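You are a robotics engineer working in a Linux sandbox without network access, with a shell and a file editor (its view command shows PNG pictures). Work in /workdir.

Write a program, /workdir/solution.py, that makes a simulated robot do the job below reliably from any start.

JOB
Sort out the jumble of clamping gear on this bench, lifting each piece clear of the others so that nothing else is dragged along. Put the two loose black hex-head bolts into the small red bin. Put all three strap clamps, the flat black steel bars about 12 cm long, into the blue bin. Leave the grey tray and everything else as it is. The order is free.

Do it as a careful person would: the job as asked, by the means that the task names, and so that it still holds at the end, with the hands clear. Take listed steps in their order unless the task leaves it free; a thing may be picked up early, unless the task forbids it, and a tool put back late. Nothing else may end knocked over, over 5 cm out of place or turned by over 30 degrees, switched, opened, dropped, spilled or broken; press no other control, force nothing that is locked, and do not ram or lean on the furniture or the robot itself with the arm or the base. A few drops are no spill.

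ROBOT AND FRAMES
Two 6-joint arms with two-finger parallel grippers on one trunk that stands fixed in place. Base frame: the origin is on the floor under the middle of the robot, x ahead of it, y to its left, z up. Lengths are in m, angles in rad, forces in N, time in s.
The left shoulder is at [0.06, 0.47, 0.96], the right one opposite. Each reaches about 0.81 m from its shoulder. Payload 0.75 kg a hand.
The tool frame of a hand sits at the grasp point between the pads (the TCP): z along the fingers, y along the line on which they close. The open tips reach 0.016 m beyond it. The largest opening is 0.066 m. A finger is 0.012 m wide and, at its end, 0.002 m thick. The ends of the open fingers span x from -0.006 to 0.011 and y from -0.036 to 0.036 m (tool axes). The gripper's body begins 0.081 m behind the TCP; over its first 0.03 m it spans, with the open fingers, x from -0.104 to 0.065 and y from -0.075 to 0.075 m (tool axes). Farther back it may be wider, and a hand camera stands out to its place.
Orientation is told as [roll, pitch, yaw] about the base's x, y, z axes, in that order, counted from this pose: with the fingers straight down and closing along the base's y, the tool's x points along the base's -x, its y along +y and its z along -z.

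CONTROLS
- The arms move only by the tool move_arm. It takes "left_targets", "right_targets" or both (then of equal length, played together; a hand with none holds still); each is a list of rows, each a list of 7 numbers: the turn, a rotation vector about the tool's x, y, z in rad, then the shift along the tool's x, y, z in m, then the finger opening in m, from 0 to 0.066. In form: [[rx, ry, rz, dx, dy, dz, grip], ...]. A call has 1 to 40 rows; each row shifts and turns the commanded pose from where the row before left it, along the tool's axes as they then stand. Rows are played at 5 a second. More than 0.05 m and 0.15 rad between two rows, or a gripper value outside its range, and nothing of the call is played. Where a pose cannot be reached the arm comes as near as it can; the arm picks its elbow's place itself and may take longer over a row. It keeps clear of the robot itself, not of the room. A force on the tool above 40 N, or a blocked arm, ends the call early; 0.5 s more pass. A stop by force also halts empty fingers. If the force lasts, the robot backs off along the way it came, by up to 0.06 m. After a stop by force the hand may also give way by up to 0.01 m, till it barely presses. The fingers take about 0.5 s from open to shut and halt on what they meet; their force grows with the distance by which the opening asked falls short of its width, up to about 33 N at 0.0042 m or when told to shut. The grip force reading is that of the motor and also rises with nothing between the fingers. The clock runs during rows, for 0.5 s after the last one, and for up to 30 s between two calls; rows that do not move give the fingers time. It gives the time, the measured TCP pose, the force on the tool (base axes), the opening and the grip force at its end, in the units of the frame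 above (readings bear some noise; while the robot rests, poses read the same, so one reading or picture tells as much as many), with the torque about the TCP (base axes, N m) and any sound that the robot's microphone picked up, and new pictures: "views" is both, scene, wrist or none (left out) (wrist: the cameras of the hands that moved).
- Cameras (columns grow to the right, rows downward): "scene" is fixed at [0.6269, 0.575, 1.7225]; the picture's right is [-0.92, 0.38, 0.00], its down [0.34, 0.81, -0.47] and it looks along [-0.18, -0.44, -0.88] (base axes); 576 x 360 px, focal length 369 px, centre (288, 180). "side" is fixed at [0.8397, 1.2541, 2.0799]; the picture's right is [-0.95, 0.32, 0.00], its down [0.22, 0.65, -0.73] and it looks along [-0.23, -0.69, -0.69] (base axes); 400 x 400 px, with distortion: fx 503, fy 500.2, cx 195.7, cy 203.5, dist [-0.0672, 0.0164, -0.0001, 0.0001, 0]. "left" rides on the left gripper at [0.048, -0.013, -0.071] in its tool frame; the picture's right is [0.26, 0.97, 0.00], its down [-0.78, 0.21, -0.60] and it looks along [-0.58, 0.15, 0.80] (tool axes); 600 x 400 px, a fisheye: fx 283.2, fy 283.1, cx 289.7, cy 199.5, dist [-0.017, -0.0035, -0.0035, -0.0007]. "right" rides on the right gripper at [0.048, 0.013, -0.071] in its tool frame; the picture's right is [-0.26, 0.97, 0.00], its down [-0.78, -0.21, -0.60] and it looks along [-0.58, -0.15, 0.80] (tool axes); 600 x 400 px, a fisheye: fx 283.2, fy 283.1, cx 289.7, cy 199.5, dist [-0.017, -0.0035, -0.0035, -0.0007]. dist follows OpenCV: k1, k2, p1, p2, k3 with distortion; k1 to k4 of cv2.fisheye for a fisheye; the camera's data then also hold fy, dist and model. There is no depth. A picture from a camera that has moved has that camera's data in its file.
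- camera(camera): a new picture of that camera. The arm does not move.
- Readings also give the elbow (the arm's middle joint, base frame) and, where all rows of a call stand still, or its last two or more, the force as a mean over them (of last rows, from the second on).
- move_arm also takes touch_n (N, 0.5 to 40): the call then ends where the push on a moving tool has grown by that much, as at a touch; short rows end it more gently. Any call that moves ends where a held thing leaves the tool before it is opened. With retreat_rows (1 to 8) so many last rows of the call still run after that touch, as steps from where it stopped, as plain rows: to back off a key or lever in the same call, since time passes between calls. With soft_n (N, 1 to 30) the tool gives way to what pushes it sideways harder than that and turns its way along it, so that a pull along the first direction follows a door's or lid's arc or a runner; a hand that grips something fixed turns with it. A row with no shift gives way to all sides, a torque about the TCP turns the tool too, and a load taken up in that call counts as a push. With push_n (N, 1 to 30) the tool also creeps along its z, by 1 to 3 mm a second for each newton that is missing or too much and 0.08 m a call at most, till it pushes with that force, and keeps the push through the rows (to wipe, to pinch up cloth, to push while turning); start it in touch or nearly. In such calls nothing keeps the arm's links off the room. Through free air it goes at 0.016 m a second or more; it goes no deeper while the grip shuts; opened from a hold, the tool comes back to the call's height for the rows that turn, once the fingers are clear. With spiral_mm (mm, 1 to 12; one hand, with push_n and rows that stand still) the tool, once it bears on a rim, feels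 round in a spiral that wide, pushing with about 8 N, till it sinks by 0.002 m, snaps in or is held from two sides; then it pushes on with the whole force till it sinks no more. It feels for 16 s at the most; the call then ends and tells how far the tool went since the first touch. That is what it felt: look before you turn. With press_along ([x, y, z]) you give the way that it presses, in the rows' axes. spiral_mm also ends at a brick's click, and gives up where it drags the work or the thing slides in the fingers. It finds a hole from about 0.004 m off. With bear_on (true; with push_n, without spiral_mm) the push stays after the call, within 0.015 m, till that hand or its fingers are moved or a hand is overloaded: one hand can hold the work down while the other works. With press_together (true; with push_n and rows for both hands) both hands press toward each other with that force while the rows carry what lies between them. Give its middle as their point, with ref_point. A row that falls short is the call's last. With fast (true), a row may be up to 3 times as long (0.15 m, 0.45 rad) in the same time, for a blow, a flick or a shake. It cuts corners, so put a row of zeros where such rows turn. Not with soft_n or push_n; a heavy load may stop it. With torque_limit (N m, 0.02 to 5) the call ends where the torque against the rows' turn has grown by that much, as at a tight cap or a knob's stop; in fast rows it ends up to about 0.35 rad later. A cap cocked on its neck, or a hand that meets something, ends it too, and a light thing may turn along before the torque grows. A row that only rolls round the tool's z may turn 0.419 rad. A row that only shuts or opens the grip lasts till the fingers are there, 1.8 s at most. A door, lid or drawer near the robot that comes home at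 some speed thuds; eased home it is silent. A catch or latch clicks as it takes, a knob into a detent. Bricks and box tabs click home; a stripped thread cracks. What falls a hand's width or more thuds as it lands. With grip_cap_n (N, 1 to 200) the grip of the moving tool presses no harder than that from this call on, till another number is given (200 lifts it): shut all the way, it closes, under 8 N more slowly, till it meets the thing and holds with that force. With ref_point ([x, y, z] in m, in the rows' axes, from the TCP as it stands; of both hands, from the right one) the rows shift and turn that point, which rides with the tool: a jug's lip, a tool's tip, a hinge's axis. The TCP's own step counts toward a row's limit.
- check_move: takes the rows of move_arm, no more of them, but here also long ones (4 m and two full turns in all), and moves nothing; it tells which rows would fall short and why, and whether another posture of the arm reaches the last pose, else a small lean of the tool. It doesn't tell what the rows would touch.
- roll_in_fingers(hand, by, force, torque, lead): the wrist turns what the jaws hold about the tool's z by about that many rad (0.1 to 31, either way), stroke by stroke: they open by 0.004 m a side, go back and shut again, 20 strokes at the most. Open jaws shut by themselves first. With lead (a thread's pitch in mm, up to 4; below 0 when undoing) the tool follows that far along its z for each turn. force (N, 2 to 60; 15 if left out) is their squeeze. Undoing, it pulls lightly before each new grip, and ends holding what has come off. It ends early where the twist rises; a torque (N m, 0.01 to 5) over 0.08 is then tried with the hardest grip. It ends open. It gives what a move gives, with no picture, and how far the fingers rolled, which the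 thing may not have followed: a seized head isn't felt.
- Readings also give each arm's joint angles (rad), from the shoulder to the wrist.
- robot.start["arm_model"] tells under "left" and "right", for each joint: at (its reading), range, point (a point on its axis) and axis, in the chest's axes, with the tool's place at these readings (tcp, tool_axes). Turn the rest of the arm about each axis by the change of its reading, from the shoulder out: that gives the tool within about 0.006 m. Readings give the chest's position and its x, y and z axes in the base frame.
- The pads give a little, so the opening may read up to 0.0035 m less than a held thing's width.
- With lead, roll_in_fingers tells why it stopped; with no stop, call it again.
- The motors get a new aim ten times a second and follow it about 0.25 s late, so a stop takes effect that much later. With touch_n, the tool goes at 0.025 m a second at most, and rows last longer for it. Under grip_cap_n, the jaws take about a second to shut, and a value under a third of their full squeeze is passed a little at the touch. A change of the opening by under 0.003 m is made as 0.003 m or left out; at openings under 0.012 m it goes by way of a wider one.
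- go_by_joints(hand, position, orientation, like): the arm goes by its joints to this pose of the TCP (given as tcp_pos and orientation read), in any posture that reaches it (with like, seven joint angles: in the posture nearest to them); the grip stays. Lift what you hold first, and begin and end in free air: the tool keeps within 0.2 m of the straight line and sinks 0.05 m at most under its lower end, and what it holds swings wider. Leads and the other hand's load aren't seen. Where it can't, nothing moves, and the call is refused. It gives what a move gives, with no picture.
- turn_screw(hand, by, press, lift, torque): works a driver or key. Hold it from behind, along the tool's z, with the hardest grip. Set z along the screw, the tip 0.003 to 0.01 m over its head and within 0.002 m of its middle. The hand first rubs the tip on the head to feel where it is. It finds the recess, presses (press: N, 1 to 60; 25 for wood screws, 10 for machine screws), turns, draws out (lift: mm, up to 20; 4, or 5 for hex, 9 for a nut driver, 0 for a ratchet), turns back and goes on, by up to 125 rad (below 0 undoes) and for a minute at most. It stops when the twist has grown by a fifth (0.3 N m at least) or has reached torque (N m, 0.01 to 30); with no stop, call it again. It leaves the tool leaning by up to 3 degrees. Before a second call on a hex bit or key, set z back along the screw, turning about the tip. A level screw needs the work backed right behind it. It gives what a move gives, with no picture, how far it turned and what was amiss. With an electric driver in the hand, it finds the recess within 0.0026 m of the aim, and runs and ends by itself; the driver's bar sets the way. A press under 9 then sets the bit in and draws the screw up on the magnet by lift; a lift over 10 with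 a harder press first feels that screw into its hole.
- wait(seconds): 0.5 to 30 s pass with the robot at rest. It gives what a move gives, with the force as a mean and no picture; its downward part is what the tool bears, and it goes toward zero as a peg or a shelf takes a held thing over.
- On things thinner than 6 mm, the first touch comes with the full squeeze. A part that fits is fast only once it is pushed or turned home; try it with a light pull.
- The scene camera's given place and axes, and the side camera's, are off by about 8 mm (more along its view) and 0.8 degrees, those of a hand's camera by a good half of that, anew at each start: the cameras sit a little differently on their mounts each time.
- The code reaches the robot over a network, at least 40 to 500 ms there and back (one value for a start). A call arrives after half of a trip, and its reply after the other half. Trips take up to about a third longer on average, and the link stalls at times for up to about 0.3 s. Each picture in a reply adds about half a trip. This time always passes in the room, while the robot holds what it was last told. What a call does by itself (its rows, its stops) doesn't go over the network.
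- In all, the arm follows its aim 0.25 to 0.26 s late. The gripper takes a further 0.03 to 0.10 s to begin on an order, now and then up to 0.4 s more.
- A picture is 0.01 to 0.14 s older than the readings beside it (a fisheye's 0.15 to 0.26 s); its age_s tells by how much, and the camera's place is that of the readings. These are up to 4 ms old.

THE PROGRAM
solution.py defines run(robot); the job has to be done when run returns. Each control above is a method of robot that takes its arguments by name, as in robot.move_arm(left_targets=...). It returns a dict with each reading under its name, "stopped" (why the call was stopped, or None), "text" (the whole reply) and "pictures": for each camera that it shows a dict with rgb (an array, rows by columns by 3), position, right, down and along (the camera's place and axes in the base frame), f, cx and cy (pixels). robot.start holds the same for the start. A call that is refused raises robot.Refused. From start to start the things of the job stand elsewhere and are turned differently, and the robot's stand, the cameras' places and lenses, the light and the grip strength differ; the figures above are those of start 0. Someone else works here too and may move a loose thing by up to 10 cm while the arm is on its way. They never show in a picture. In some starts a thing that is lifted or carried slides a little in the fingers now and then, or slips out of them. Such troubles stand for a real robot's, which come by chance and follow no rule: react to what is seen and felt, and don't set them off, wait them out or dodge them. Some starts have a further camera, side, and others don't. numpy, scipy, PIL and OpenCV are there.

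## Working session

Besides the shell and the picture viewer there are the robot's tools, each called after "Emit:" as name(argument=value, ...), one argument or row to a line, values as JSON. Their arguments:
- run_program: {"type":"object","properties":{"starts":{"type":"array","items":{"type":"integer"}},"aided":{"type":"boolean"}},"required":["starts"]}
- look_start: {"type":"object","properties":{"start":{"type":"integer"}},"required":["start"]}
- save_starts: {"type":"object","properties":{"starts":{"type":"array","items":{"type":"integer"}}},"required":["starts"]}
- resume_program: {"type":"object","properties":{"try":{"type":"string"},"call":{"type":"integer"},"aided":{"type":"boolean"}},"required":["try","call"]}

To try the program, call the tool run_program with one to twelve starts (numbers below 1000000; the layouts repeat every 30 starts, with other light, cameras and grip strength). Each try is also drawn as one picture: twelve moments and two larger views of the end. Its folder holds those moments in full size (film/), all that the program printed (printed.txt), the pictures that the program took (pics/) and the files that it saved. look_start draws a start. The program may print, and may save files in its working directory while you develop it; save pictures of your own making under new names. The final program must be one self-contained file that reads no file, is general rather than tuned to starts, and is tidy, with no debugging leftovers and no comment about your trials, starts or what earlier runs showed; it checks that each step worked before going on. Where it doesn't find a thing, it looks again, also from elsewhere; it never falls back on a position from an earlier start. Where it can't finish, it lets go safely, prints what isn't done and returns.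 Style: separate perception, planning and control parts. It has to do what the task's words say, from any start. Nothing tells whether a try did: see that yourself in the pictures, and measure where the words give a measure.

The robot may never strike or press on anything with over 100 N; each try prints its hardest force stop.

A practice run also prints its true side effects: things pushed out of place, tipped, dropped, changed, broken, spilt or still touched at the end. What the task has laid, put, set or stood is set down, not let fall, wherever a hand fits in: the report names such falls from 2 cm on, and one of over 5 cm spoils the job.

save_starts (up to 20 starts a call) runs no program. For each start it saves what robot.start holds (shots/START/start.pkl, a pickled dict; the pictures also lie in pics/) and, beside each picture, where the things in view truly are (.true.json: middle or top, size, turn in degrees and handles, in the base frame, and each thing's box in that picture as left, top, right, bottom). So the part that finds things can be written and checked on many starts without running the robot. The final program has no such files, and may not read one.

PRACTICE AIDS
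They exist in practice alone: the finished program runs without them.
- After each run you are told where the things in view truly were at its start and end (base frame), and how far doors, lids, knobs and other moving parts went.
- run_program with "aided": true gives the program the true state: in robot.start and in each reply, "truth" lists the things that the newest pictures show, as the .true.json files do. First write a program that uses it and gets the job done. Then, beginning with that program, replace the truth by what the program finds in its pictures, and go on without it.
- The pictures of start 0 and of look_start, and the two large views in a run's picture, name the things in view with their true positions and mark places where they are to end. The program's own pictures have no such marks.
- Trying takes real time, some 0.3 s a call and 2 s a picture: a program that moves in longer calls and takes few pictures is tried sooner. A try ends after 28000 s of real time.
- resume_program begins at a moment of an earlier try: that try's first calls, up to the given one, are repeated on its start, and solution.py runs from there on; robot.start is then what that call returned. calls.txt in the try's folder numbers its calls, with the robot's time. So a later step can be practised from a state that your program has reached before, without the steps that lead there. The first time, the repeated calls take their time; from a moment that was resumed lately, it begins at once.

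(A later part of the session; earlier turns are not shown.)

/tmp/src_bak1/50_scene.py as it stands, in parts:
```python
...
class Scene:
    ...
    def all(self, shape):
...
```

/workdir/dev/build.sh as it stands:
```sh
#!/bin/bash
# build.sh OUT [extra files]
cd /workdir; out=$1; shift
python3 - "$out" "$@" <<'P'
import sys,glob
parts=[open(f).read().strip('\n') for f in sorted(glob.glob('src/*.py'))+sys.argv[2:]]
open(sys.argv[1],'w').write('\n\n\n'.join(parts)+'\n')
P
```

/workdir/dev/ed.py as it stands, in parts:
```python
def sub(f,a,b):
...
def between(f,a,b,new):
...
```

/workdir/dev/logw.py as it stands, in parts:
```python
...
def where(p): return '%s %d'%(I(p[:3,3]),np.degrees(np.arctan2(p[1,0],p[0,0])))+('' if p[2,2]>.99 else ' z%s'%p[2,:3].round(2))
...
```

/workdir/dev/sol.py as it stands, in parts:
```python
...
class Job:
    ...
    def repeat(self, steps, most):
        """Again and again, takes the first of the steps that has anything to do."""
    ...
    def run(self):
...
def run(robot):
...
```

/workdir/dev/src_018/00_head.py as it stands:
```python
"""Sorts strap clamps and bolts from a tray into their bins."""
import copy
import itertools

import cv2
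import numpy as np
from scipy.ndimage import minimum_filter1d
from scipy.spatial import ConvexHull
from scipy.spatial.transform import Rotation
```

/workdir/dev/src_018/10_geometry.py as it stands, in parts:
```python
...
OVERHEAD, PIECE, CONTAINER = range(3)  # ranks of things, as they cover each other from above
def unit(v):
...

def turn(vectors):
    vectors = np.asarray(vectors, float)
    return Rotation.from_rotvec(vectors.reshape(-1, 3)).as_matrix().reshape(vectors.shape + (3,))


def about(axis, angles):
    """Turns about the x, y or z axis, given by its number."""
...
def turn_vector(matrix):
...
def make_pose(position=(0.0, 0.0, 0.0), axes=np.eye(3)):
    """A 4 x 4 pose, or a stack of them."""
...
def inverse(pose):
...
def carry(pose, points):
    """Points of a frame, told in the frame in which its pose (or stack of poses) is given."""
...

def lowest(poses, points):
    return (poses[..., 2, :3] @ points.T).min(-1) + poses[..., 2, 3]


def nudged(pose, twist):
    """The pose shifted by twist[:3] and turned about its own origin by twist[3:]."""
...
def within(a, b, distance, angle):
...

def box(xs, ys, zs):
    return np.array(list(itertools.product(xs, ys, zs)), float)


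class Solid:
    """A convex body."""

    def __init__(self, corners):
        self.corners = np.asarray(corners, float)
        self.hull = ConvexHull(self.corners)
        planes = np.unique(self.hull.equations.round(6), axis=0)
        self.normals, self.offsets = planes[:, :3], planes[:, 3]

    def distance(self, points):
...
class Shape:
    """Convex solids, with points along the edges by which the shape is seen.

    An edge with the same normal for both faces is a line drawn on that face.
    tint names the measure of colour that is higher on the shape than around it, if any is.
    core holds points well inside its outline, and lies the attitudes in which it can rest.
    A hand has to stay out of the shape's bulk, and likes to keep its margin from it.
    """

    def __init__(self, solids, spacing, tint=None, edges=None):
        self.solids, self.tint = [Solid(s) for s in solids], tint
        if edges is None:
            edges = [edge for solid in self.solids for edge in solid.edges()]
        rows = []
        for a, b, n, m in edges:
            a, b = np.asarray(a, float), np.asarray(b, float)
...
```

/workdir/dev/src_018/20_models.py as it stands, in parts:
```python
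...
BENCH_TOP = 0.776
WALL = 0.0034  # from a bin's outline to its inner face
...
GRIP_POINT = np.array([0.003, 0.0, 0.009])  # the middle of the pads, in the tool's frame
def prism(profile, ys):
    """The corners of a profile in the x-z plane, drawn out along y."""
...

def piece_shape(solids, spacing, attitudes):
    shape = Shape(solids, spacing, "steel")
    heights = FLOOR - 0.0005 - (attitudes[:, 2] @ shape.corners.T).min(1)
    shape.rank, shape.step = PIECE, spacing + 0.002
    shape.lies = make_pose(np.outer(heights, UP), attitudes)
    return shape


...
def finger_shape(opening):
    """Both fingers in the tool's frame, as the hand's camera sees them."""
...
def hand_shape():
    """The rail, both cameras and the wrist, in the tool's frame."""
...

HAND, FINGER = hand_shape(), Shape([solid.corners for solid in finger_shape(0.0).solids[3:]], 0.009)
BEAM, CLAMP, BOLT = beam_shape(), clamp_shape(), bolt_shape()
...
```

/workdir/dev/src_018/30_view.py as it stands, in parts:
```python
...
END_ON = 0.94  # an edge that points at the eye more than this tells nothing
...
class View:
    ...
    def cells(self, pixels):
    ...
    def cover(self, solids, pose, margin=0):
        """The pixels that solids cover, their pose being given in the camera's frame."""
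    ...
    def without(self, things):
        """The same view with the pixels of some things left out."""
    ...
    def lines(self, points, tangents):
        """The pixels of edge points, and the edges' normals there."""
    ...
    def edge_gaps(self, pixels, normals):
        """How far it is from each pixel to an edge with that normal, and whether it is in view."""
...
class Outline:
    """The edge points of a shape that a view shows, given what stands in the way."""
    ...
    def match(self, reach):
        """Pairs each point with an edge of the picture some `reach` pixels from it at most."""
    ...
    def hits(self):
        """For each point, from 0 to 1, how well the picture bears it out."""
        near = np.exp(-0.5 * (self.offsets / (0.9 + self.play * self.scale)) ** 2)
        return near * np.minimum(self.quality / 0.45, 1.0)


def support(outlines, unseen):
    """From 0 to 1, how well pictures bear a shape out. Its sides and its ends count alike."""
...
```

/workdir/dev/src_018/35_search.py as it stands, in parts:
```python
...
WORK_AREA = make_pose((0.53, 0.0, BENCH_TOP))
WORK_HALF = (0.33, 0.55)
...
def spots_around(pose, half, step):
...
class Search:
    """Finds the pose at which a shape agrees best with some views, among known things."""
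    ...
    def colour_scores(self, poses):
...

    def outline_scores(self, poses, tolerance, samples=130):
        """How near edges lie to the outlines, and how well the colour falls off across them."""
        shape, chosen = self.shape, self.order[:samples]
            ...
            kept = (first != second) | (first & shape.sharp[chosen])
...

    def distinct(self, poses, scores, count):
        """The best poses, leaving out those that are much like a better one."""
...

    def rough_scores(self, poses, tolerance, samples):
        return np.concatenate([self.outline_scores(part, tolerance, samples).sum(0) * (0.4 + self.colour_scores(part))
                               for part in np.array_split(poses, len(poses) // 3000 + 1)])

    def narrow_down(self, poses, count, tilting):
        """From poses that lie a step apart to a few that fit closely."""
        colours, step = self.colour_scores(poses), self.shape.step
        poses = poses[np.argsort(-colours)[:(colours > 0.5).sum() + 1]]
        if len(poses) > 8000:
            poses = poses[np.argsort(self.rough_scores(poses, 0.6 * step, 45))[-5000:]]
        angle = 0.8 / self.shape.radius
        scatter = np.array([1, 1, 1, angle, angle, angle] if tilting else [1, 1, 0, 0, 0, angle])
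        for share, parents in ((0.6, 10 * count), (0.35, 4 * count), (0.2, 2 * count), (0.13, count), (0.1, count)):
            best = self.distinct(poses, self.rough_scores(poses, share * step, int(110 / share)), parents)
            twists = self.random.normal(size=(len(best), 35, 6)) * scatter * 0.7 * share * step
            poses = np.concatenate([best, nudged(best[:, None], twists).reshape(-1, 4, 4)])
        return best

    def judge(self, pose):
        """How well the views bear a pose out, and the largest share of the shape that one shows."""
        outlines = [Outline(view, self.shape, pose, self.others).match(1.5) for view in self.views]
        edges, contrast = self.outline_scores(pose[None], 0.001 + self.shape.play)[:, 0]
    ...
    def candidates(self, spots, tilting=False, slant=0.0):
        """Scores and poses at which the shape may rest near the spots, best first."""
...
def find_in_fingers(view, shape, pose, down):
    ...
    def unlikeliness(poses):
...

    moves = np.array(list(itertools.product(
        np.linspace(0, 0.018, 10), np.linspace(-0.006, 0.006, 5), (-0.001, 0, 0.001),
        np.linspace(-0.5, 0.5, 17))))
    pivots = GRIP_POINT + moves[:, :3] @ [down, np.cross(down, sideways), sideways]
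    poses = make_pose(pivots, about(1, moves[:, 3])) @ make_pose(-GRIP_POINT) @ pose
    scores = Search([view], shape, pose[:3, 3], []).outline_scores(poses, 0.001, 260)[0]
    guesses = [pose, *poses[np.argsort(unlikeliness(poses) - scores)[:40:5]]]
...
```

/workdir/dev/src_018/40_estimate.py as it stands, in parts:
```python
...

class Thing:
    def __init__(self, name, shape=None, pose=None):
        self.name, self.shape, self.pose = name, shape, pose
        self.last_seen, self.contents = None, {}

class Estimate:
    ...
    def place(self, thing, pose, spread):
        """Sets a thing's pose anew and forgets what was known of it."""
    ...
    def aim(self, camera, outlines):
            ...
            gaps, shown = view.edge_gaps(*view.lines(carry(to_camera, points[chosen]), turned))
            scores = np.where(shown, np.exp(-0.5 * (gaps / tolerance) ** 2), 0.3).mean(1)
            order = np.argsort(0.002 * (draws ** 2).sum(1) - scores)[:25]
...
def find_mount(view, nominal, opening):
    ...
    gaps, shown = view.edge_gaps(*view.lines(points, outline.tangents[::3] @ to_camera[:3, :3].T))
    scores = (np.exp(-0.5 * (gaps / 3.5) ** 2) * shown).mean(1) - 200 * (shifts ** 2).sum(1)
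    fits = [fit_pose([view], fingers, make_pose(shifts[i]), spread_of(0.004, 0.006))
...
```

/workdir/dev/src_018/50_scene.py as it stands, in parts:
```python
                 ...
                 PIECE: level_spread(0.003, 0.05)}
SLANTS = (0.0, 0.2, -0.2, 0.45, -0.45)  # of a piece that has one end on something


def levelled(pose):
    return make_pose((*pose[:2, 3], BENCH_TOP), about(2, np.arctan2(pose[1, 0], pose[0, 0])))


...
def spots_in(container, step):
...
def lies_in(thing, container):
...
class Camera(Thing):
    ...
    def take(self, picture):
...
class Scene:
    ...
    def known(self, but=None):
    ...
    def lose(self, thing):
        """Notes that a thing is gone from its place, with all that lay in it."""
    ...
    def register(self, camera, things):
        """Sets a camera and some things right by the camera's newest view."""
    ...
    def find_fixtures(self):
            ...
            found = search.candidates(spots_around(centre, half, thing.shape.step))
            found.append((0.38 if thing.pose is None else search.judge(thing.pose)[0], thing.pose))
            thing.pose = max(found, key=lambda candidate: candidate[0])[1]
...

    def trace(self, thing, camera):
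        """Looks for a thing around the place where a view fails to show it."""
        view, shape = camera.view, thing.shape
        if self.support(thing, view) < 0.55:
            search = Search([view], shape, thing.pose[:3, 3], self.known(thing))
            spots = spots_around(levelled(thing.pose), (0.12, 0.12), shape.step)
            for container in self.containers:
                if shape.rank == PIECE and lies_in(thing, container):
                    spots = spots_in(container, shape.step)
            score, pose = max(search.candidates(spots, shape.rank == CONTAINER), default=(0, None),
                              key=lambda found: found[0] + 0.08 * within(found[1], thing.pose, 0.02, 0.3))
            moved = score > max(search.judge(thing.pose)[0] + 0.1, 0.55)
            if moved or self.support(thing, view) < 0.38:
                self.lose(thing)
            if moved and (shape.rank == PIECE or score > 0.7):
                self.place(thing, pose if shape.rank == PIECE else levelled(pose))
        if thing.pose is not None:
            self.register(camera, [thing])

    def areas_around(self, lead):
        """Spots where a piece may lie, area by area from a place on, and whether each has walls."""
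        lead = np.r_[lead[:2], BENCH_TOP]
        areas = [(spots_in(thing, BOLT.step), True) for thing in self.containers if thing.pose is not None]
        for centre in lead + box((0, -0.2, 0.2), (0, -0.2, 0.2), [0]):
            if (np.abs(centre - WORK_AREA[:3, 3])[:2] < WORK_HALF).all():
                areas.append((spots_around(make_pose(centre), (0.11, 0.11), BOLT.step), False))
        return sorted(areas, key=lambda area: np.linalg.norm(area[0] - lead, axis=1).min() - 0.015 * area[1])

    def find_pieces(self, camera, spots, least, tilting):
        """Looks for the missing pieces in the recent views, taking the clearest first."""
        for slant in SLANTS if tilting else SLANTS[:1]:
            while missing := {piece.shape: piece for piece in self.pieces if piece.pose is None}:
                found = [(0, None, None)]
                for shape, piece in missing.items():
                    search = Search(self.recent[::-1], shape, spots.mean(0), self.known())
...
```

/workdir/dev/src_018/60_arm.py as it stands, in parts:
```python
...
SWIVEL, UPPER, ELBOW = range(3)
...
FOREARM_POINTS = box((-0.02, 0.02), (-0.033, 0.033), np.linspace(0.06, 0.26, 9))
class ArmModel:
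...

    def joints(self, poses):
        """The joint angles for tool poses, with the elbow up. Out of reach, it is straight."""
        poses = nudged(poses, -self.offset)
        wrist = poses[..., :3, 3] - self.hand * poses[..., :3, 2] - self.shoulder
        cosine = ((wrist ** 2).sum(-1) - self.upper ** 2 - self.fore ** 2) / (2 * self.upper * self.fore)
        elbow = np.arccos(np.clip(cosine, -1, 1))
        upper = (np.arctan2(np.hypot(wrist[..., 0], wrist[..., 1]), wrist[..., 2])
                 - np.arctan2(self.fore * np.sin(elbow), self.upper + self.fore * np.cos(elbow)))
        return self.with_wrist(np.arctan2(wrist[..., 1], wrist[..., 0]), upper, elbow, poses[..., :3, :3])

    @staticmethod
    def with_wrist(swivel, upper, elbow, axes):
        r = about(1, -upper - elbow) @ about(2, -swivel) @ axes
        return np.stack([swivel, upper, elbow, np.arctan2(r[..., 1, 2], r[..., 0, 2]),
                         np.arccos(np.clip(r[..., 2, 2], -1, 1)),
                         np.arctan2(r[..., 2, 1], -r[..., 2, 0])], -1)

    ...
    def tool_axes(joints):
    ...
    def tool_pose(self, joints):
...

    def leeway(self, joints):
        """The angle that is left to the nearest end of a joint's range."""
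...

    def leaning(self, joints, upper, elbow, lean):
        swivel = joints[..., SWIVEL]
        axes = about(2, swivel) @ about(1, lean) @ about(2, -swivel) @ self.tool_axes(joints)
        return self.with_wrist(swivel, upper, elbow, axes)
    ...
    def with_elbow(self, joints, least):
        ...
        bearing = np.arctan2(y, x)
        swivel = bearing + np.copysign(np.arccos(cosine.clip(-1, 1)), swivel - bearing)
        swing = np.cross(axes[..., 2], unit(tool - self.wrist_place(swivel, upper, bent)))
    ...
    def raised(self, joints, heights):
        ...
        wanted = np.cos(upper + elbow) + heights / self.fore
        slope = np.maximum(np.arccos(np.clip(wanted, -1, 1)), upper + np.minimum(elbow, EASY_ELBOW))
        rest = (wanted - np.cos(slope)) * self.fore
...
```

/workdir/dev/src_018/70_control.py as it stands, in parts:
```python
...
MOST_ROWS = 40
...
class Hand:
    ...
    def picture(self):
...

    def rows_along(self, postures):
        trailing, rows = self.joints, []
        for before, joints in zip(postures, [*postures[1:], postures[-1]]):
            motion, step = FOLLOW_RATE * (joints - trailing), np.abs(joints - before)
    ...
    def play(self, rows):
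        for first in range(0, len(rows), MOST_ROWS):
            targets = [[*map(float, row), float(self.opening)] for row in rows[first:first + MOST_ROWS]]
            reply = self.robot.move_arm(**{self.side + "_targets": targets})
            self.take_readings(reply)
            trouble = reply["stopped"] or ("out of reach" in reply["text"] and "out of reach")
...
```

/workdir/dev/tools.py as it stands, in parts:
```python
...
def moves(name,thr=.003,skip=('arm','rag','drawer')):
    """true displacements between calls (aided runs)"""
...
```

View /workdir/runs/019_start72/film.png

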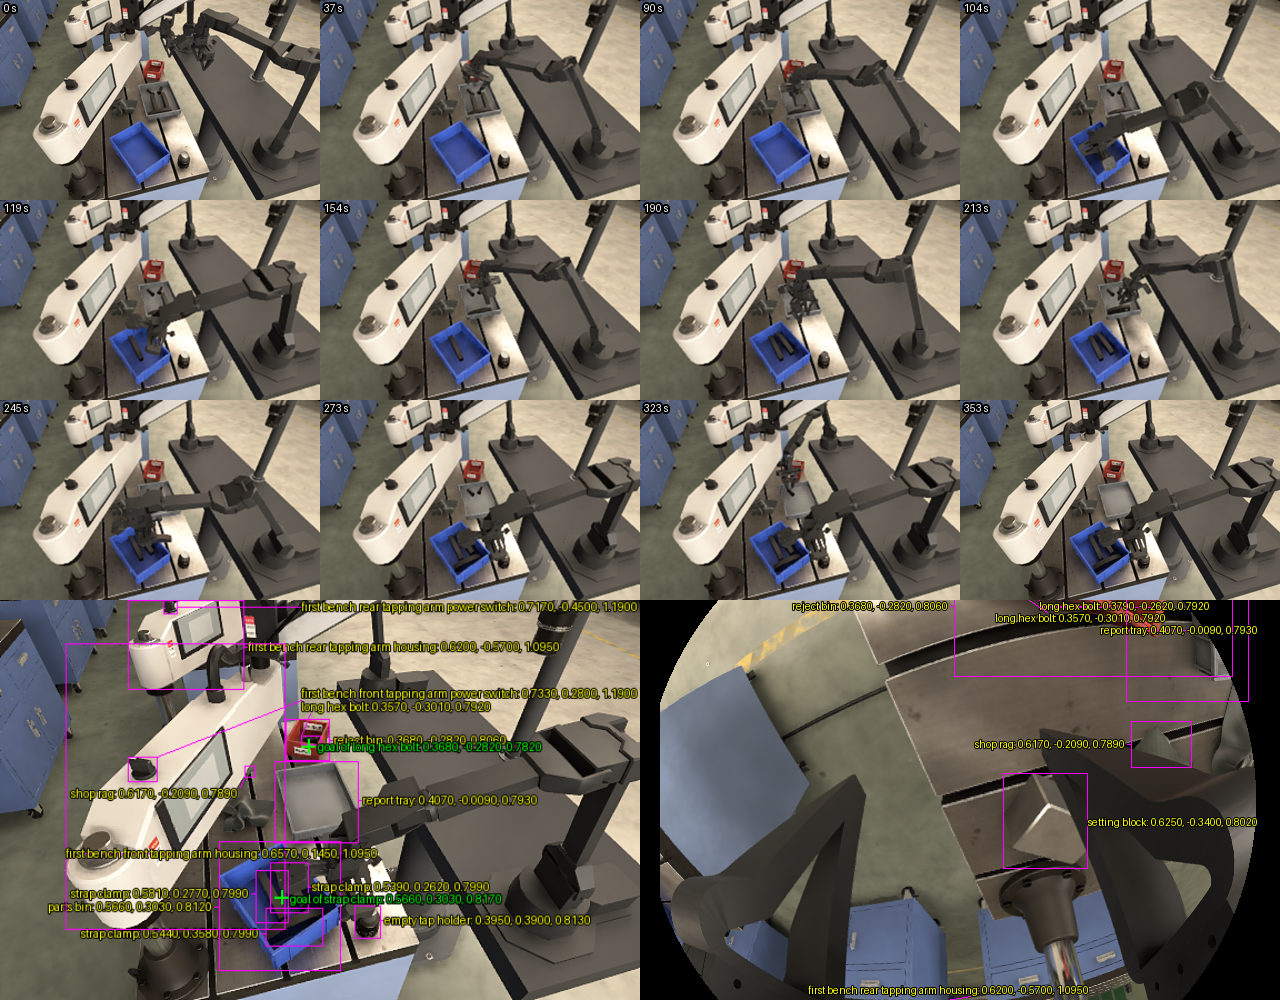

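```bash
cd /workdir; awk 'length>100{print FILENAME":"FNR": "$0}' src/*.py | sed 's/^src.//'
```

```text
20_models.py:98:     shape.core = np.vstack([box(np.linspace(-0.008, 0.032, 4), [0], [0]), box([-0.018], (-0.008, 0.008), [0])])
20_models.py:129:     spare_camera = [(-0.04, -0.115), (-0.102, -0.095), (-0.112, -0.117), (-0.075, -0.135), (-0.04, -0.13)]
20_models.py:132:                   prism([(0.039, -0.077), (0.055, -0.066), (0.065, -0.081), (0.049, -0.093)], (-0.024, 0.024)),
30_view.py:152:         self.points, self.border, self.lengthwise = points[kept], border[kept], shape.lengthwise[kept]
30_view.py:185:         offsets = steps[2:-2] + peak * 0.5 * (right - left) / np.maximum(2 * mid - left - right, 1e-9)
35_search.py:15:         return cv2.morphologyEx(tints[tint], cv2.MORPH_TOPHAT, window) * np.clip(6 - 10 * vivid, 0, 2.5)
35_search.py:17:         return 0.6 + (tints[tint] - np.median(tints[tint][view.lens_area])) / 0.4 - 5 * (vivid - 0.15).clip(0)
35_search.py:40:     return carry(pose, np.dstack([*np.meshgrid(xs, ys), np.zeros((len(ys), len(xs)))]).reshape(-1, 3))
35_search.py:58:         self.views = [view.without([t for t in others if t.shape.rank <= shape.rank]) for view in views]
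35_search.py:79:             first, second = (eyes @ face[chosen].T > (face[chosen] * points).sum(1) for face in shape.faces)
35_search.py:86:             width, sides = max(tolerance * scale, 1.2), ((first * 1.0 - second) * shape.polarity[chosen])[kept]
35_search.py:87:             outward, blurred = normals * sides[:, None] * (width + 1.5), cv2.blur(tint, (int(width),) * 2)
35_search.py:88:             fall = np.clip(blurred[view.cells(pixels - outward)] - blurred[view.cells(pixels + outward)], -0.5, 1)
35_search.py:92:                      (shown * np.exp(-0.5 * (gaps / width) ** 2), shown * fall, counts, counts * sides ** 2)]
35_search.py:106:         return np.concatenate([self.outline_scores(part, tolerance, samples).sum(0) * (0.4 + self.colour_scores(part))
35_search.py:117:         for share, parents in ((0.6, 10 * count), (0.35, 4 * count), (0.2, 2 * count), (0.13, count), (0.1, count)):
35_search.py:118:             best = self.distinct(poses, self.rough_scores(poses, share * step, int(110 / share)), parents)
35_search.py:161:     return max(fits, key=lambda fit: support([Outline(view, shape, fit).match(1.5)], 0.3) - unlikeliness(fit))
40_estimate.py:64:             draws = np.vstack([parents, parents.repeat(30, 0) + scatter * random.normal(size=(750, 6))])
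50_scene.py:33:     return bool((np.abs(place) < (*container.shape.half - WALL, container.shape.height + 0.005)).all())
50_scene.py:64:         self.view.clear = self.view.clear & ~self.view.cover(shape.solids, inverse(self.mount) @ pose, 4)
50_scene.py:159:             centre, half = (WORK_AREA, WORK_HALF) if thing.pose is None else (thing.pose, (0.1, 0.1))
50_scene.py:171:         lists = [Search([camera.view], shape, WORK_AREA[:3, 3], self.known()).candidates(spots, tilting)
50_scene.py:191:         doubted = [thing for thing in self.known(self.beam) if self.support(thing, camera.view) < 0.55]
50_scene.py:194:             doubted += [piece for piece in self.pieces for thing in doubted if lies_in(piece, thing)]
50_scene.py:220:                               key=lambda found: found[0] + 0.08 * within(found[1], thing.pose, 0.02, 0.3))
50_scene.py:232:         areas = [(spots_in(thing, BOLT.step), True) for thing in self.containers if thing.pose is not None]
50_scene.py:236:         return sorted(areas, key=lambda area: np.linalg.norm(area[0] - lead, axis=1).min() - 0.015 * area[1])
60_arm.py:35:         cosine = ((wrist ** 2).sum(-1) - self.upper ** 2 - self.fore ** 2) / (2 * self.upper * self.fore)
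60_arm.py:39:         return self.with_wrist(np.arctan2(wrist[..., 1], wrist[..., 0]), upper, elbow, poses[..., :3, :3])
60_arm.py:67:         forearm = make_pose(self.shoulder + self.upper * (about(2, swivel) @ about(1, upper))[..., 2],
60_arm.py:69:         return np.concatenate([carry(self.tool_pose(joints), points), carry(forearm, FOREARM_POINTS)], -2)
60_arm.py:92:         """The same tool position with the upper arm's angle kept above least; the hand leans for it."""
60_arm.py:100:         return np.where((held > upper)[..., None], self.leaning(joints, held, slope - held, lean), joints)
60_arm.py:123:         lean = np.arccos(np.clip((hand.real + rest) / abs(hand), -1, 1)) - np.angle(hand) % (2 * np.pi)
60_arm.py:143:                 parts.append([self.with_wrist(middle[SWIVEL], top[UPPER], top[ELBOW], self.tool_axes(middle))])
65_plan.py:13: # By how much the hand leans out at the floor, how much more at the rim, and how deep it shifts across.
65_plan.py:31:     parts = [HAND.points, HAND.corners, finger_points(1, opening / 2), finger_points(-1, opening / 2)]
65_plan.py:34:         parts.append(carry(load.pose, np.vstack([load.shape.corners, load.shape.points[::2], spine])))
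65_plan.py:125:     """The cost and path of the best way between two postures. Where it is tight, detours are tried."""
65_plan.py:154:     rooms = [thing.shape.bulk.distance(carry(inverse(thing.pose), swept), 0.06).min(1) for thing in obstacles]
65_plan.py:169:         return piece.pose[2, 3] < settled(piece.shape, piece.pose)[2, 3] + 0.008, not piece.shape.heavy
65_plan.py:210:     tips = [deepest] + [z for z in top - (0.016, 0.01, 0.007) if z > deepest + 0.003 and piece.shape.heavy]
65_plan.py:211:     steep = 0.24 if piece.shape.heavy else 0.4  # a flat face, unlike a shank, tips under a sideways lean
65_plan.py:222:     costs = (0.8 * pitch ** 2 + 0.7 * (roll / steep) ** 2 + 130 * (tip - deepest) + 70 * np.abs(station)
65_plan.py:240:     return [Grasp(costs[i], inverse(piece.pose) @ poses[i], width, top - tip[kept[i]], np.array(chosen)[:, i],
65_plan.py:256:     for pattern, (way, count, skew) in enumerate(itertools.product((0, 1), (2, 3, 4), np.linspace(-0.34, 0.34, 5))):
65_plan.py:264:             rows.append((pattern, lane, *np.roll((along, across), way), way * np.pi / 2 + flip + skew))
65_plan.py:277:     nearest = np.where(lanes[:, :1] == lanes[:, 0], np.linalg.norm(outward, axis=1), np.inf).argmin(1)
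65_plan.py:315:     rough = costs[kept] + crowding(arm.swept(ways[kept][:, (0, 3, 4)], points[::8]), obstacles).max(-1)
65_plan.py:318:     costs, lane_of = costs[kept] + crowding(arm.swept(ways[kept], points), obstacles).max(-1), lane_of[kept]
65_plan.py:320:     lane_costs = np.array([costs[lane_of == lane].min(initial=NO_LANE) for lane in range(len(keys))])
65_plan.py:333:     tops = [top_of(thing) + 0.002 for thing in obstacles if thing.shape is load.shape and lies_in(thing, target)]
65_plan.py:335:         costs, left_over, ways = place_options(arm, start, load, width, target, obstacles, to_follow, floor)
65_plan.py:349:     return plumb_path(arm, pose, np.linspace(0, CARRY_HEIGHTS[0] - lowest(pose, hand_points(opening)), 9))
65_plan.py:356:     shift = shifts[np.argmin(sum(crowding(points, [thing]) for thing in obstacles) + 3 * np.abs(shifts).sum(1))]
65_plan.py:365:         if grasp.cost > min(best[0], HOPELESS) or best[0] < grasp.cost + 0.35 * len(tried) + 1.2 < HOPELESS:
65_plan.py:370:                 or grasp.ease_out and any(overlaps(piece.shape, eased, other) for other in obstacles)):
65_plan.py:377:             tightness = crowding(arm.swept(above, hand_points(FULL_OPENING)), obstacles) + arm.strain(above)
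65_plan.py:389:         (-0.5, 0.0, 0.5), (0.0, 0.25, 0.5, 0.75), (-0.8, -0.4, 0.0, 0.4, 0.8), (0.19, 0.24, 0.3, 0.4)))).T
65_plan.py:391:     poses = make_pose(centre, axes) @ make_pose(-camera.mount[:3, 3] - distance[:, None] * BEST_SIGHT)
65_plan.py:394:     costs = (arm.strain(joints) + 3 * crowding(arm.swept(joints, points[::3]), obstacles) + 5 * (1 - shown)
65_plan.py:399:     costs[(heights.min(1) < CARRY_HEIGHTS[1]) | (heights.max(1) > CEILING) | (joints[:, ELBOW] < 0.6)] = np.inf
65_plan.py:401:         if costs[i] < HOPELESS and plan_route(arm, now, joints[i], FULL_OPENING, obstacles)[0] < HOPELESS / 4:
70_control.py:114:         return [np.r_[turn_vector(step[:3, :3]), step[:3, 3]] for step in inverse(poses[:-1]) @ poses[1:]]
70_control.py:122:             targets = [[*map(float, row), float(self.opening)] for row in rows[first:first + MOST_ROWS]]
80_worker.py:31:         cost, route = plan_route(self.arm, self.hand.joints, joints, FULL_OPENING, self.scene.obstacles(), detours=200)
80_worker.py:39:         joints = plan_look(self.arm, self.hand.joints, self.camera, spots, self.scene.obstacles(), earlier)
80_worker.py:51:         return least_upper_for(self.hand.load.shape, self.hand.joints) if self.hand.load else -np.inf
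80_worker.py:55:         return self.hand.follow(plumb_path(self.arm, pose, heights, self.least_upper()), GENTLE, may_touch)
80_worker.py:74:         hand.load = Load(piece, shifted(grasp.load.pose, -miss @ hand.pose[:3, :3] * (1, 0, 1)), grasp.load.lie)
80_worker.py:78:         self.hand.follow(plan_lift(self.arm, self.hand.pose, self.hand.load, self.scene.obstacles()), GENTLE)
80_worker.py:118:             plan = plan_carry(arm, hand.joints, hand.load, hand.width, target, self.scene.obstacles(), to_follow)
80_worker.py:131:         if hand.follow(way[:-1], GENTLE)[2] > 0.02 or self.feel_down(self.arm.tool_pose(way[-1])) > 0.025:
80_worker.py:149:         higher = [joints for joints in self.way_out if arm.tool_pose(joints)[2, 3] > hand.pose[2, 3] + 0.008]
90_job.py:17:         eyes = [HandCamera(hand.side, pictures[hand.side], hand.reading, hand.width) for hand in hands]
90_job.py:18:         self.fixed_cameras = [Camera(name, pictures[name]) for name in ("scene", "side") if name in pictures]
90_job.py:22:         self.targets = dict.fromkeys(scene.clamps, scene.blue_bin) | dict.fromkeys(scene.bolts, scene.red_bin)
90_job.py:79:                 for spots, walled in self.scene.areas_around(lead[:3, 3])[:None if everywhere else 2]:
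90_job.py:96:                     self.scene.find_pieces(worker.camera, spots, least_score, tilting=len(viewpoints) > 2)
90_job.py:102:         """The piece to take next, with its arm and grasp: high ones first, then from far to near."""
90_job.py:111:                                    self.scene.obstacles(piece), self.to_follow(piece), self.failed[piece])
```

```bash
cd /workdir; cat > dev/replay.py <<'E'
"""replay.py run : feeds logged replies to dev/sol.py and checks that it makes the same calls"""
import sys,pickle,numpy as np,time
import sol
LOG,CALLS=pickle.load(open('/workdir/runs/%s/log.pkl'%sys.argv[1],'rb'))
class R:
    class Refused(Exception): pass
    start=CALLS[0][2]; i=0; worst=0
    def nxt(s,kind,k):
        s.i+=1; c=CALLS[s.i]
        if c[0]!=kind or c[1].keys()!=k.keys(): sys.exit('%s DIFF at %d: %s %s vs %s'%(sys.argv[1],s.i,kind,list(k),c[0]))
        for n in k:
            if kind=='move':
                a,b=np.array(k[n]),np.array(c[1][n])
                if a.shape!=b.shape or abs(a-b).max()>2e-3: sys.exit('%s DIFF at %d %s %s worst before %.1e'%(sys.argv[1],s.i,a.shape,b.shape,s.worst))
                s.worst=max(s.worst,abs(a-b).max())
        return c[2]
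    def camera(s,**k): return s.nxt('camera',k)
    def move_arm(s,**k): return s.nxt('move',k)
r=R(); t=time.time(); sol.run(r); print(sys.argv[1],'same',r.i,'of',len(CALLS)-1,'worst %.1e'%r.worst,'%.0fs'%(time.time()-t))
E
dev/build.sh dev/sol.py; cd dev; export OMP_NUM_THREADS=1; (python3 replay.py 018_start38 & python3 replay.py 018_start4; wait)
```

```text
Setback: the strap clamp slipped out
Setback: the strap clamp slipped out
018_start38 same 161 of 161 worst 0.0e+00 100s
Setback: the strap clamp slipped out
018_start4 same 146 of 146 worst 0.0e+00 138s
```

```bash
cd /workdir; PYTHONPATH=dev python3 - <<'E'
from ed import *
sub('00_head.py','"""Sorts strap clamps and bolts from a tray into their bins."""',
'''"""Sorts three strap clamps into the blue bin and two bolts into the red bin.

The parts, each building on those before it:
  geometry and shapes  poses, and solid models of the things and of the hand
  perception           fits the models to the pictures' edges, and finds where the hands truly are
  planning             chooses grasps, routes and places that keep clear of everything else
  control              moves the soft arms along the planned paths
  steps and job        take, carry and set down one piece at a time, checking each step
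"""''')
# geometry
sub('10_geometry.py','def turn(vectors):\n','def turn(vectors):\n    """The matrices of rotation vectors."""\n')
sub('10_geometry.py','def lowest(poses, points):\n','def lowest(poses, points):\n    """For each pose, the height of the lowest of the points that it carries."""\n')
sub('10_geometry.py','def box(xs, ys, zs):\n','def box(xs, ys, zs):\n    """All points with these coordinates."""\n')
sub('10_geometry.py','class Solid:\n','''def combinations(*values):
    """Every way to choose one of each list of values, as one array for each list."""
    return np.array(list(itertools.product(*values))).T


def bell(values, width):
    return np.exp(-0.5 * (values / width) ** 2)


class Solid:
''')
sub('10_geometry.py','''    A hand has to stay out of the shape's bulk, and likes to keep its margin from it.
''','''    A search tries places that lie a step apart, with turns within yaw_range.
    A hand has to stay out of the shape's bulk, and likes to keep its margin from it.
''')
# models
sub('20_models.py','''    shape.core = np.vstack([box(np.linspace(-0.008, 0.032, 4), [0], [0]), box([-0.018], (-0.008, 0.008), [0])])''',
'''    shape.core = np.vstack([box(np.linspace(-0.008, 0.032, 4), [0], [0]),
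                            box([-0.018], (-0.008, 0.008), [0])])''')
sub('20_models.py','def piece_shape(solids, spacing, attitudes):\n','def piece_shape(solids, spacing, attitudes):\n    """A loose steel piece. Its waist is the part that the fingers take."""\n')
between('20_models.py','    spare_camera = ','HAND, FINGER =','''    camera = [(0.039, -0.077), (0.055, -0.066), (0.065, -0.081), (0.049, -0.093)]
    spare_camera = [(-0.04, -0.115), (-0.102, -0.095), (-0.112, -0.117), (-0.075, -0.135),
                    (-0.04, -0.13)]
    return Shape([box((-0.04, 0.02), (-0.06, 0.06), (-0.081, -0.125)),
                  prism(spare_camera, (-0.022, 0.022)),
                  prism(camera, (-0.024, 0.024)),
                  box((-0.03, 0.03), (-0.035, 0.035), (-0.125, -0.225))], 0.011)


''')
sub('20_models.py','HAND, FINGER = hand_shape(), Shape([solid.corners for solid in finger_shape(0.0).solids[3:]], 0.009)',
 'HAND = hand_shape()\nFINGER = Shape([solid.corners for solid in finger_shape(0.0).solids[3:]], 0.009)')
# view
sub('30_view.py','''        self.points, self.border, self.lengthwise = points[kept], border[kept], shape.lengthwise[kept]
''','''        self.points, self.border = points[kept], border[kept]
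        self.lengthwise = shape.lengthwise[kept]
''')
sub('30_view.py','''        offsets = steps[2:-2] + peak * 0.5 * (right - left) / np.maximum(2 * mid - left - right, 1e-9)
        best = np.arange(len(here)), (quality * np.exp(-0.5 * (offsets / reach) ** 2)).argmax(1)
''','''        sharpness = np.maximum(2 * mid - left - right, 1e-9)
        offsets = steps[2:-2] + peak * 0.5 * (right - left) / sharpness
        best = np.arange(len(here)), (quality * bell(offsets, reach)).argmax(1)
''')
sub('30_view.py','near = np.exp(-0.5 * (self.offsets / (0.9 + self.play * self.scale)) ** 2)','near = bell(self.offsets, 0.9 + self.play * self.scale)')
# search
f='35_search.py'
sub(f,'''        return cv2.morphologyEx(tints[tint], cv2.MORPH_TOPHAT, window) * np.clip(6 - 10 * vivid, 0, 2.5)
''','''        darkness = cv2.morphologyEx(tints[tint], cv2.MORPH_TOPHAT, window)
        return darkness * np.clip(6 - 10 * vivid, 0, 2.5)
''')
sub(f,'''        return 0.6 + (tints[tint] - np.median(tints[tint][view.lens_area])) / 0.4 - 5 * (vivid - 0.15).clip(0)
''','''        lightness = tints[tint] - np.median(tints[tint][view.lens_area])
        return 0.6 + lightness / 0.4 - 5 * (vivid - 0.15).clip(0)
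''')
sub(f,'''    return carry(pose, np.dstack([*np.meshgrid(xs, ys), np.zeros((len(ys), len(xs)))]).reshape(-1, 3))
''','''    ys, xs, zs = combinations(ys, xs, [0.0])
    return carry(pose, np.c_[xs, ys, zs])
''')
sub(f,'''        self.views = [view.without([t for t in others if t.shape.rank <= shape.rank]) for view in views]
''','''        covering = [thing for thing in others if thing.shape.rank <= shape.rank]
        self.views = [view.without(covering) for view in views]
''')
between(f,'    def outline_scores(','    def distinct(','''    def outlines(self, view, poses, chosen):
        """Which of the chosen edge points show at each pose, and where in the picture.

        sides tells whether an edge's normal points out of the shape (1), into it (-1) or neither.
        """
        shape = self.shape
        points, tangents = shape.points[chosen], shape.tangents[chosen]
        eyes = np.einsum("ni,nij->nj", view.pose[:3, 3] - poses[:, :3, 3], poses[:, :3, :3])
        first, second = (eyes @ face[chosen].T > (face[chosen] * points).sum(1)
                         for face in shape.faces)
        kept = (first != second) | (first & shape.sharp[chosen])
        kept &= np.abs(unit(eyes) @ tangents.T) < END_ON
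        to_camera = inverse(view.pose) @ poses
        turned = tangents @ to_camera[:, :3, :3].swapaxes(1, 2)
        pixels, normals = view.lines(carry(to_camera, points)[kept], turned[kept])
        sides = ((first * 1.0 - second) * shape.polarity[chosen])[kept]
        return kept, pixels, normals, sides

    def outline_scores(self, poses, tolerance, samples=130):
        """How near edges lie to the outlines, and how well the colour falls off across them."""
        chosen, sums = self.order[:samples], np.zeros((4, 2 * len(poses)))
        groups = 2 * np.arange(len(poses))[:, None] + self.shape.lengthwise[chosen]
        for view, tint, scale in zip(self.views, self.tints, self.scales):
            kept, pixels, normals, sides = self.outlines(view, poses, chosen)
            gaps, shown = view.edge_gaps(pixels, normals)
            width = max(tolerance * scale, 1.2)
            outward = normals * sides[:, None] * (width + 1.5)
            blurred = cv2.blur(tint, (int(width),) * 2)
            fall = blurred[view.cells(pixels - outward)] - blurred[view.cells(pixels + outward)]
            counts = np.where(shown, 1.0, 0.2)
            terms = (shown * bell(gaps, width), shown * fall.clip(-0.5, 1),
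                     counts, counts * sides ** 2)
            sums += [np.bincount(groups[kept], term, groups.size) for term in terms]
        return (sums[:2] / (sums[2:] + 2)).reshape(2, -1, 2).mean(2)

''')
between(f,'    def rough_scores(','    def judge(','''    def rough_scores(self, poses, tolerance, samples):
        return np.concatenate([
            self.outline_scores(part, tolerance, samples).sum(0) * (0.4 + self.colour_scores(part))
            for part in np.array_split(poses, len(poses) // 3000 + 1)])

    def narrow_down(self, poses, count, tilting):
        """From poses that lie a step apart to a few that fit closely."""
        colours, step = self.colour_scores(poses), self.shape.step
        poses = poses[np.argsort(-colours)[:(colours > 0.5).sum() + 1]]
        if len(poses) > 8000:
            poses = poses[np.argsort(self.rough_scores(poses, 0.6 * step, 45))[-5000:]]
        angle = 0.8 / self.shape.radius
        scatter = np.array([1, 1, 1, angle, angle, angle] if tilting else [1, 1, 0, 0, 0, angle])
        for share, surplus in ((0.6, 10), (0.35, 4), (0.2, 2), (0.13, 1), (0.1, 1)):
            scores = self.rough_scores(poses, share * step, int(110 / share))
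            best = self.distinct(poses, scores, surplus * count)
            twists = self.random.normal(size=(len(best), 35, 6)) * scatter * 0.7 * share * step
            poses = np.concatenate([best, nudged(best[:, None], twists).reshape(-1, 4, 4)])
        return best

''')
sub(f,'''    return max(fits, key=lambda fit: support([Outline(view, shape, fit).match(1.5)], 0.3) - unlikeliness(fit))''',
'''    supports = [support([Outline(view, shape, fit).match(1.5)], 0.3) for fit in fits]
    return fits[np.argmax(supports - unlikeliness(np.array(fits)))]''')
sub(f,'''    moves = np.array(list(itertools.product(
        np.linspace(0, 0.018, 10), np.linspace(-0.006, 0.006, 5), (-0.001, 0, 0.001),
        np.linspace(-0.5, 0.5, 17))))
    pivots = GRIP_POINT + moves[:, :3] @ [down, np.cross(down, sideways), sideways]
    poses = make_pose(pivots, about(1, moves[:, 3])) @ make_pose(-GRIP_POINT) @ pose
''','''    *slides, swings = combinations(np.linspace(0, 0.018, 10), np.linspace(-0.006, 0.006, 5),
                                   (-0.001, 0, 0.001), np.linspace(-0.5, 0.5, 17))
    pivots = GRIP_POINT + np.transpose(slides) @ [down, np.cross(down, sideways), sideways]
    poses = make_pose(pivots, about(1, swings)) @ make_pose(-GRIP_POINT) @ pose
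''')
# estimate
f='40_estimate.py'
sub(f,'class Thing:\n','class Thing:\n    """Something with a pose. While that is lost, last_seen and contents tell what was known."""\n\n')
sub(f,'np.exp(-0.5 * (gaps / tolerance) ** 2)','bell(gaps, tolerance)')
sub(f,'np.exp(-0.5 * (gaps / 3.5) ** 2)','bell(gaps, 3.5)')
sub(f,'''            draws = np.vstack([parents, parents.repeat(30, 0) + scatter * random.normal(size=(750, 6))])
''','''            children = parents.repeat(30, 0) + scatter * random.normal(size=(750, 6))
            draws = np.vstack([parents, children])
''')
# scene
f='50_scene.py'
sub(f,'def levelled(pose):\n','def levelled(pose):\n    """The upright pose on the bench under a pose."""\n')
sub(f,'''    return bool((np.abs(place) < (*container.shape.half - WALL, container.shape.height + 0.005)).all())
''','''    room = (*container.shape.half - WALL, container.shape.height + 0.005)
    return bool((np.abs(place) < room).all())
''')
sub(f,'''        self.view.clear = self.view.clear & ~self.view.cover(shape.solids, inverse(self.mount) @ pose, 4)
''','''        covered = self.view.cover(shape.solids, inverse(self.mount) @ pose, 4)
        self.view.clear = self.view.clear & ~covered
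''')
sub(f,'''            centre, half = (WORK_AREA, WORK_HALF) if thing.pose is None else (thing.pose, (0.1, 0.1))
''','''            unfound = thing.pose is None
            centre, half = (WORK_AREA, WORK_HALF) if unfound else (thing.pose, (0.1, 0.1))
''')
sub(f,'found.append((0.38 if thing.pose is None else','found.append((0.38 if unfound else')
sub(f,'''        lists = [Search([camera.view], shape, WORK_AREA[:3, 3], self.known()).candidates(spots, tilting)
                 for camera, tilting in zip(self.cameras, loose)]
''','''        searches = [Search([camera.view], shape, WORK_AREA[:3, 3], self.known())
                    for camera in self.cameras]
        lists = [search.candidates(spots, tilting) for search, tilting in zip(searches, loose)]
''')
sub(f,"SLANTS = (0.0,","BORNE_OUT, BELIED = 0.55, 0.38  # a picture's support that confirms a thing's place, or refutes it\nSLANTS = (0.0,")
sub(f,'''        doubted = [thing for thing in self.known(self.beam) if self.support(thing, camera.view) < 0.55]
''','''        doubted = [thing for thing in self.known(self.beam)
                   if self.support(thing, camera.view) < BORNE_OUT]
''')
sub(f,'''            doubted += [piece for piece in self.pieces for thing in doubted if lies_in(piece, thing)]
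''','''            doubted += [piece for piece in self.pieces if any(lies_in(piece, t) for t in doubted)]
''')
between(f,'    def trace(','    def find_pieces(','''    def trace(self, thing, camera):
        """Looks for a thing around the place where a view fails to show it."""
        view, shape = camera.view, thing.shape
        if self.support(thing, view) < BORNE_OUT:
            search = Search([view], shape, thing.pose[:3, 3], self.known(thing))
            spots = spots_around(levelled(thing.pose), (0.12, 0.12), shape.step)
            for container in self.containers:
                if shape.rank == PIECE and lies_in(thing, container):
                    spots = spots_in(container, shape.step)
            found = search.candidates(spots, shape.rank == CONTAINER)
            merits = [score + 0.08 * within(pose, thing.pose, 0.02, 0.3) for score, pose in found]
            score, pose = found[np.argmax(merits)] if found else (0, None)
            moved = score > max(search.judge(thing.pose)[0] + 0.1, BORNE_OUT)
            if moved or self.support(thing, view) < BELIED:
                self.lose(thing)
            if moved and (shape.rank == PIECE or score > 0.7):
                self.place(thing, pose if shape.rank == PIECE else levelled(pose))
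        if thing.pose is not None:
            self.register(camera, [thing])

    def areas_around(self, lead):
        """Spots where a piece may lie, area by area from a place on, and whether each has walls."""
        def remoteness(area):
            spots, walled = area
            return np.linalg.norm(spots - lead, axis=1).min() - 0.015 * walled

        lead = np.r_[lead[:2], BENCH_TOP]
        areas = [(spots_in(t, BOLT.step), True) for t in self.containers if t.pose is not None]
        for centre in lead + box((0, -0.2, 0.2), (0, -0.2, 0.2), [0]):
            if (np.abs(centre - WORK_AREA[:3, 3])[:2] < WORK_HALF).all():
                areas.append((spots_around(make_pose(centre), (0.11, 0.11), BOLT.step), False))
        return sorted(areas, key=remoteness)

''')
# arm
f='60_arm.py'
between(f,'    def joints(self','    @staticmethod\n    def with_wrist','''    def joints(self, poses):
        """The joint angles for tool poses, with the elbow up. Out of reach, it is straight."""
        poses = nudged(poses, -self.offset)
        wrist = poses[..., :3, 3] - self.hand * poses[..., :3, 2] - self.shoulder
        x, y, z = np.moveaxis(wrist, -1, 0)
        excess = (wrist ** 2).sum(-1) - self.upper ** 2 - self.fore ** 2
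        elbow = angle_of(excess / (2 * self.upper * self.fore))
        upper = (np.arctan2(np.hypot(x, y), z)
                 - np.arctan2(self.fore * np.sin(elbow), self.upper + self.fore * np.cos(elbow)))
        return self.with_wrist(np.arctan2(y, x), upper, elbow, poses[..., :3, :3])

''')
sub('10_geometry.py','def turn(vectors):','def angle_of(cosine):\n    return np.arccos(np.clip(cosine, -1, 1))\n\n\ndef turn(vectors):')
sub(f,'''                         np.arccos(np.clip(r[..., 2, 2], -1, 1)),
                         np.arctan2(r[..., 2, 1], -r[..., 2, 0])], -1)''','''                         angle_of(r[..., 2, 2]), np.arctan2(r[..., 2, 1], -r[..., 2, 0])], -1)''')
sub(f,'''    def with_wrist(swivel, upper, elbow, axes):
''','''    def with_wrist(swivel, upper, elbow, axes):
        """The three given joint angles, followed by the three that give the tool these axes."""
''')
between(f,'        forearm = make_pose(self.shoulder','    def leeway','''        place = self.shoulder + self.upper * (about(2, swivel) @ about(1, upper))[..., 2]
        forearm = make_pose(place, about(2, swivel) @ about(1, upper + elbow))
        return np.concatenate(
            [carry(self.tool_pose(joints), points), carry(forearm, FOREARM_POINTS)], -2)

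''')
sub(f,'''    def leaning(self, joints, upper, elbow, lean):
''','''    def leaning(self, joints, upper, elbow, lean):
        """A posture with another upper arm and elbow, and the hand turned in the arm's plane."""
''')
sub(f,'''"""The same tool position with the upper arm's angle kept above least; the hand leans for it."""''','''"""The same tool position with the upper arm's angle kept above least; the hand leans."""''')
sub(f,'np.arccos(np.clip(cosine, -1, 1))','angle_of(cosine)')
sub(f,'np.arccos(cosine.clip(-1, 1))','angle_of(cosine)')
sub(f,'np.arccos(np.clip(wanted, -1, 1))','angle_of(wanted)')
sub(f,'np.arccos(np.clip((hand.real + rest) / abs(hand), -1, 1))','angle_of((hand.real + rest) / abs(hand))')
sub(f,'''        return np.where((held > upper)[..., None], self.leaning(joints, held, slope - held, lean), joints)
''','''        leaning = self.leaning(joints, held, slope - held, lean)
        return np.where((held > upper)[..., None], leaning, joints)
''')
sub(f,'''                parts.append([self.with_wrist(middle[SWIVEL], top[UPPER], top[ELBOW], self.tool_axes(middle))])
''','''                axes = self.tool_axes(middle)
                parts.append([self.with_wrist(middle[SWIVEL], top[UPPER], top[ELBOW], axes)])
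''')
# control
f='70_control.py'
sub(f,'''        return [np.r_[turn_vector(step[:3, :3]), step[:3, 3]] for step in inverse(poses[:-1]) @ poses[1:]]
''','''        steps = inverse(poses[:-1]) @ poses[1:]
        return [np.r_[turn_vector(step[:3, :3]), step[:3, 3]] for step in steps]
''')
sub(f,'''        for first in range(0, len(rows), MOST_ROWS):
            targets = [[*map(float, row), float(self.opening)] for row in rows[first:first + MOST_ROWS]]
            reply = self.robot.move_arm(**{self.side + "_targets": targets})
''','''        """Sends rows to the robot, and checks that they were played and the load is still held."""
        rows = [[*map(float, row), float(self.opening)] for row in rows]
        for first in range(0, len(rows), MOST_ROWS):
            reply = self.robot.move_arm(**{self.side + "_targets": rows[first:first + MOST_ROWS]})
''')
sub(f,'''    def rows_along(self, postures):
''','''    def rows_along(self, postures):
        """The rows that lead through the postures; heading is the way each joint last moved."""
''')
E
awk 'length>100{c[FILENAME]++} END{for(f in c) print f, c[f]}' src/*.py | sort
```

```text
src/65_plan.py 28
src/80_worker.py 9
src/90_job.py 7
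```

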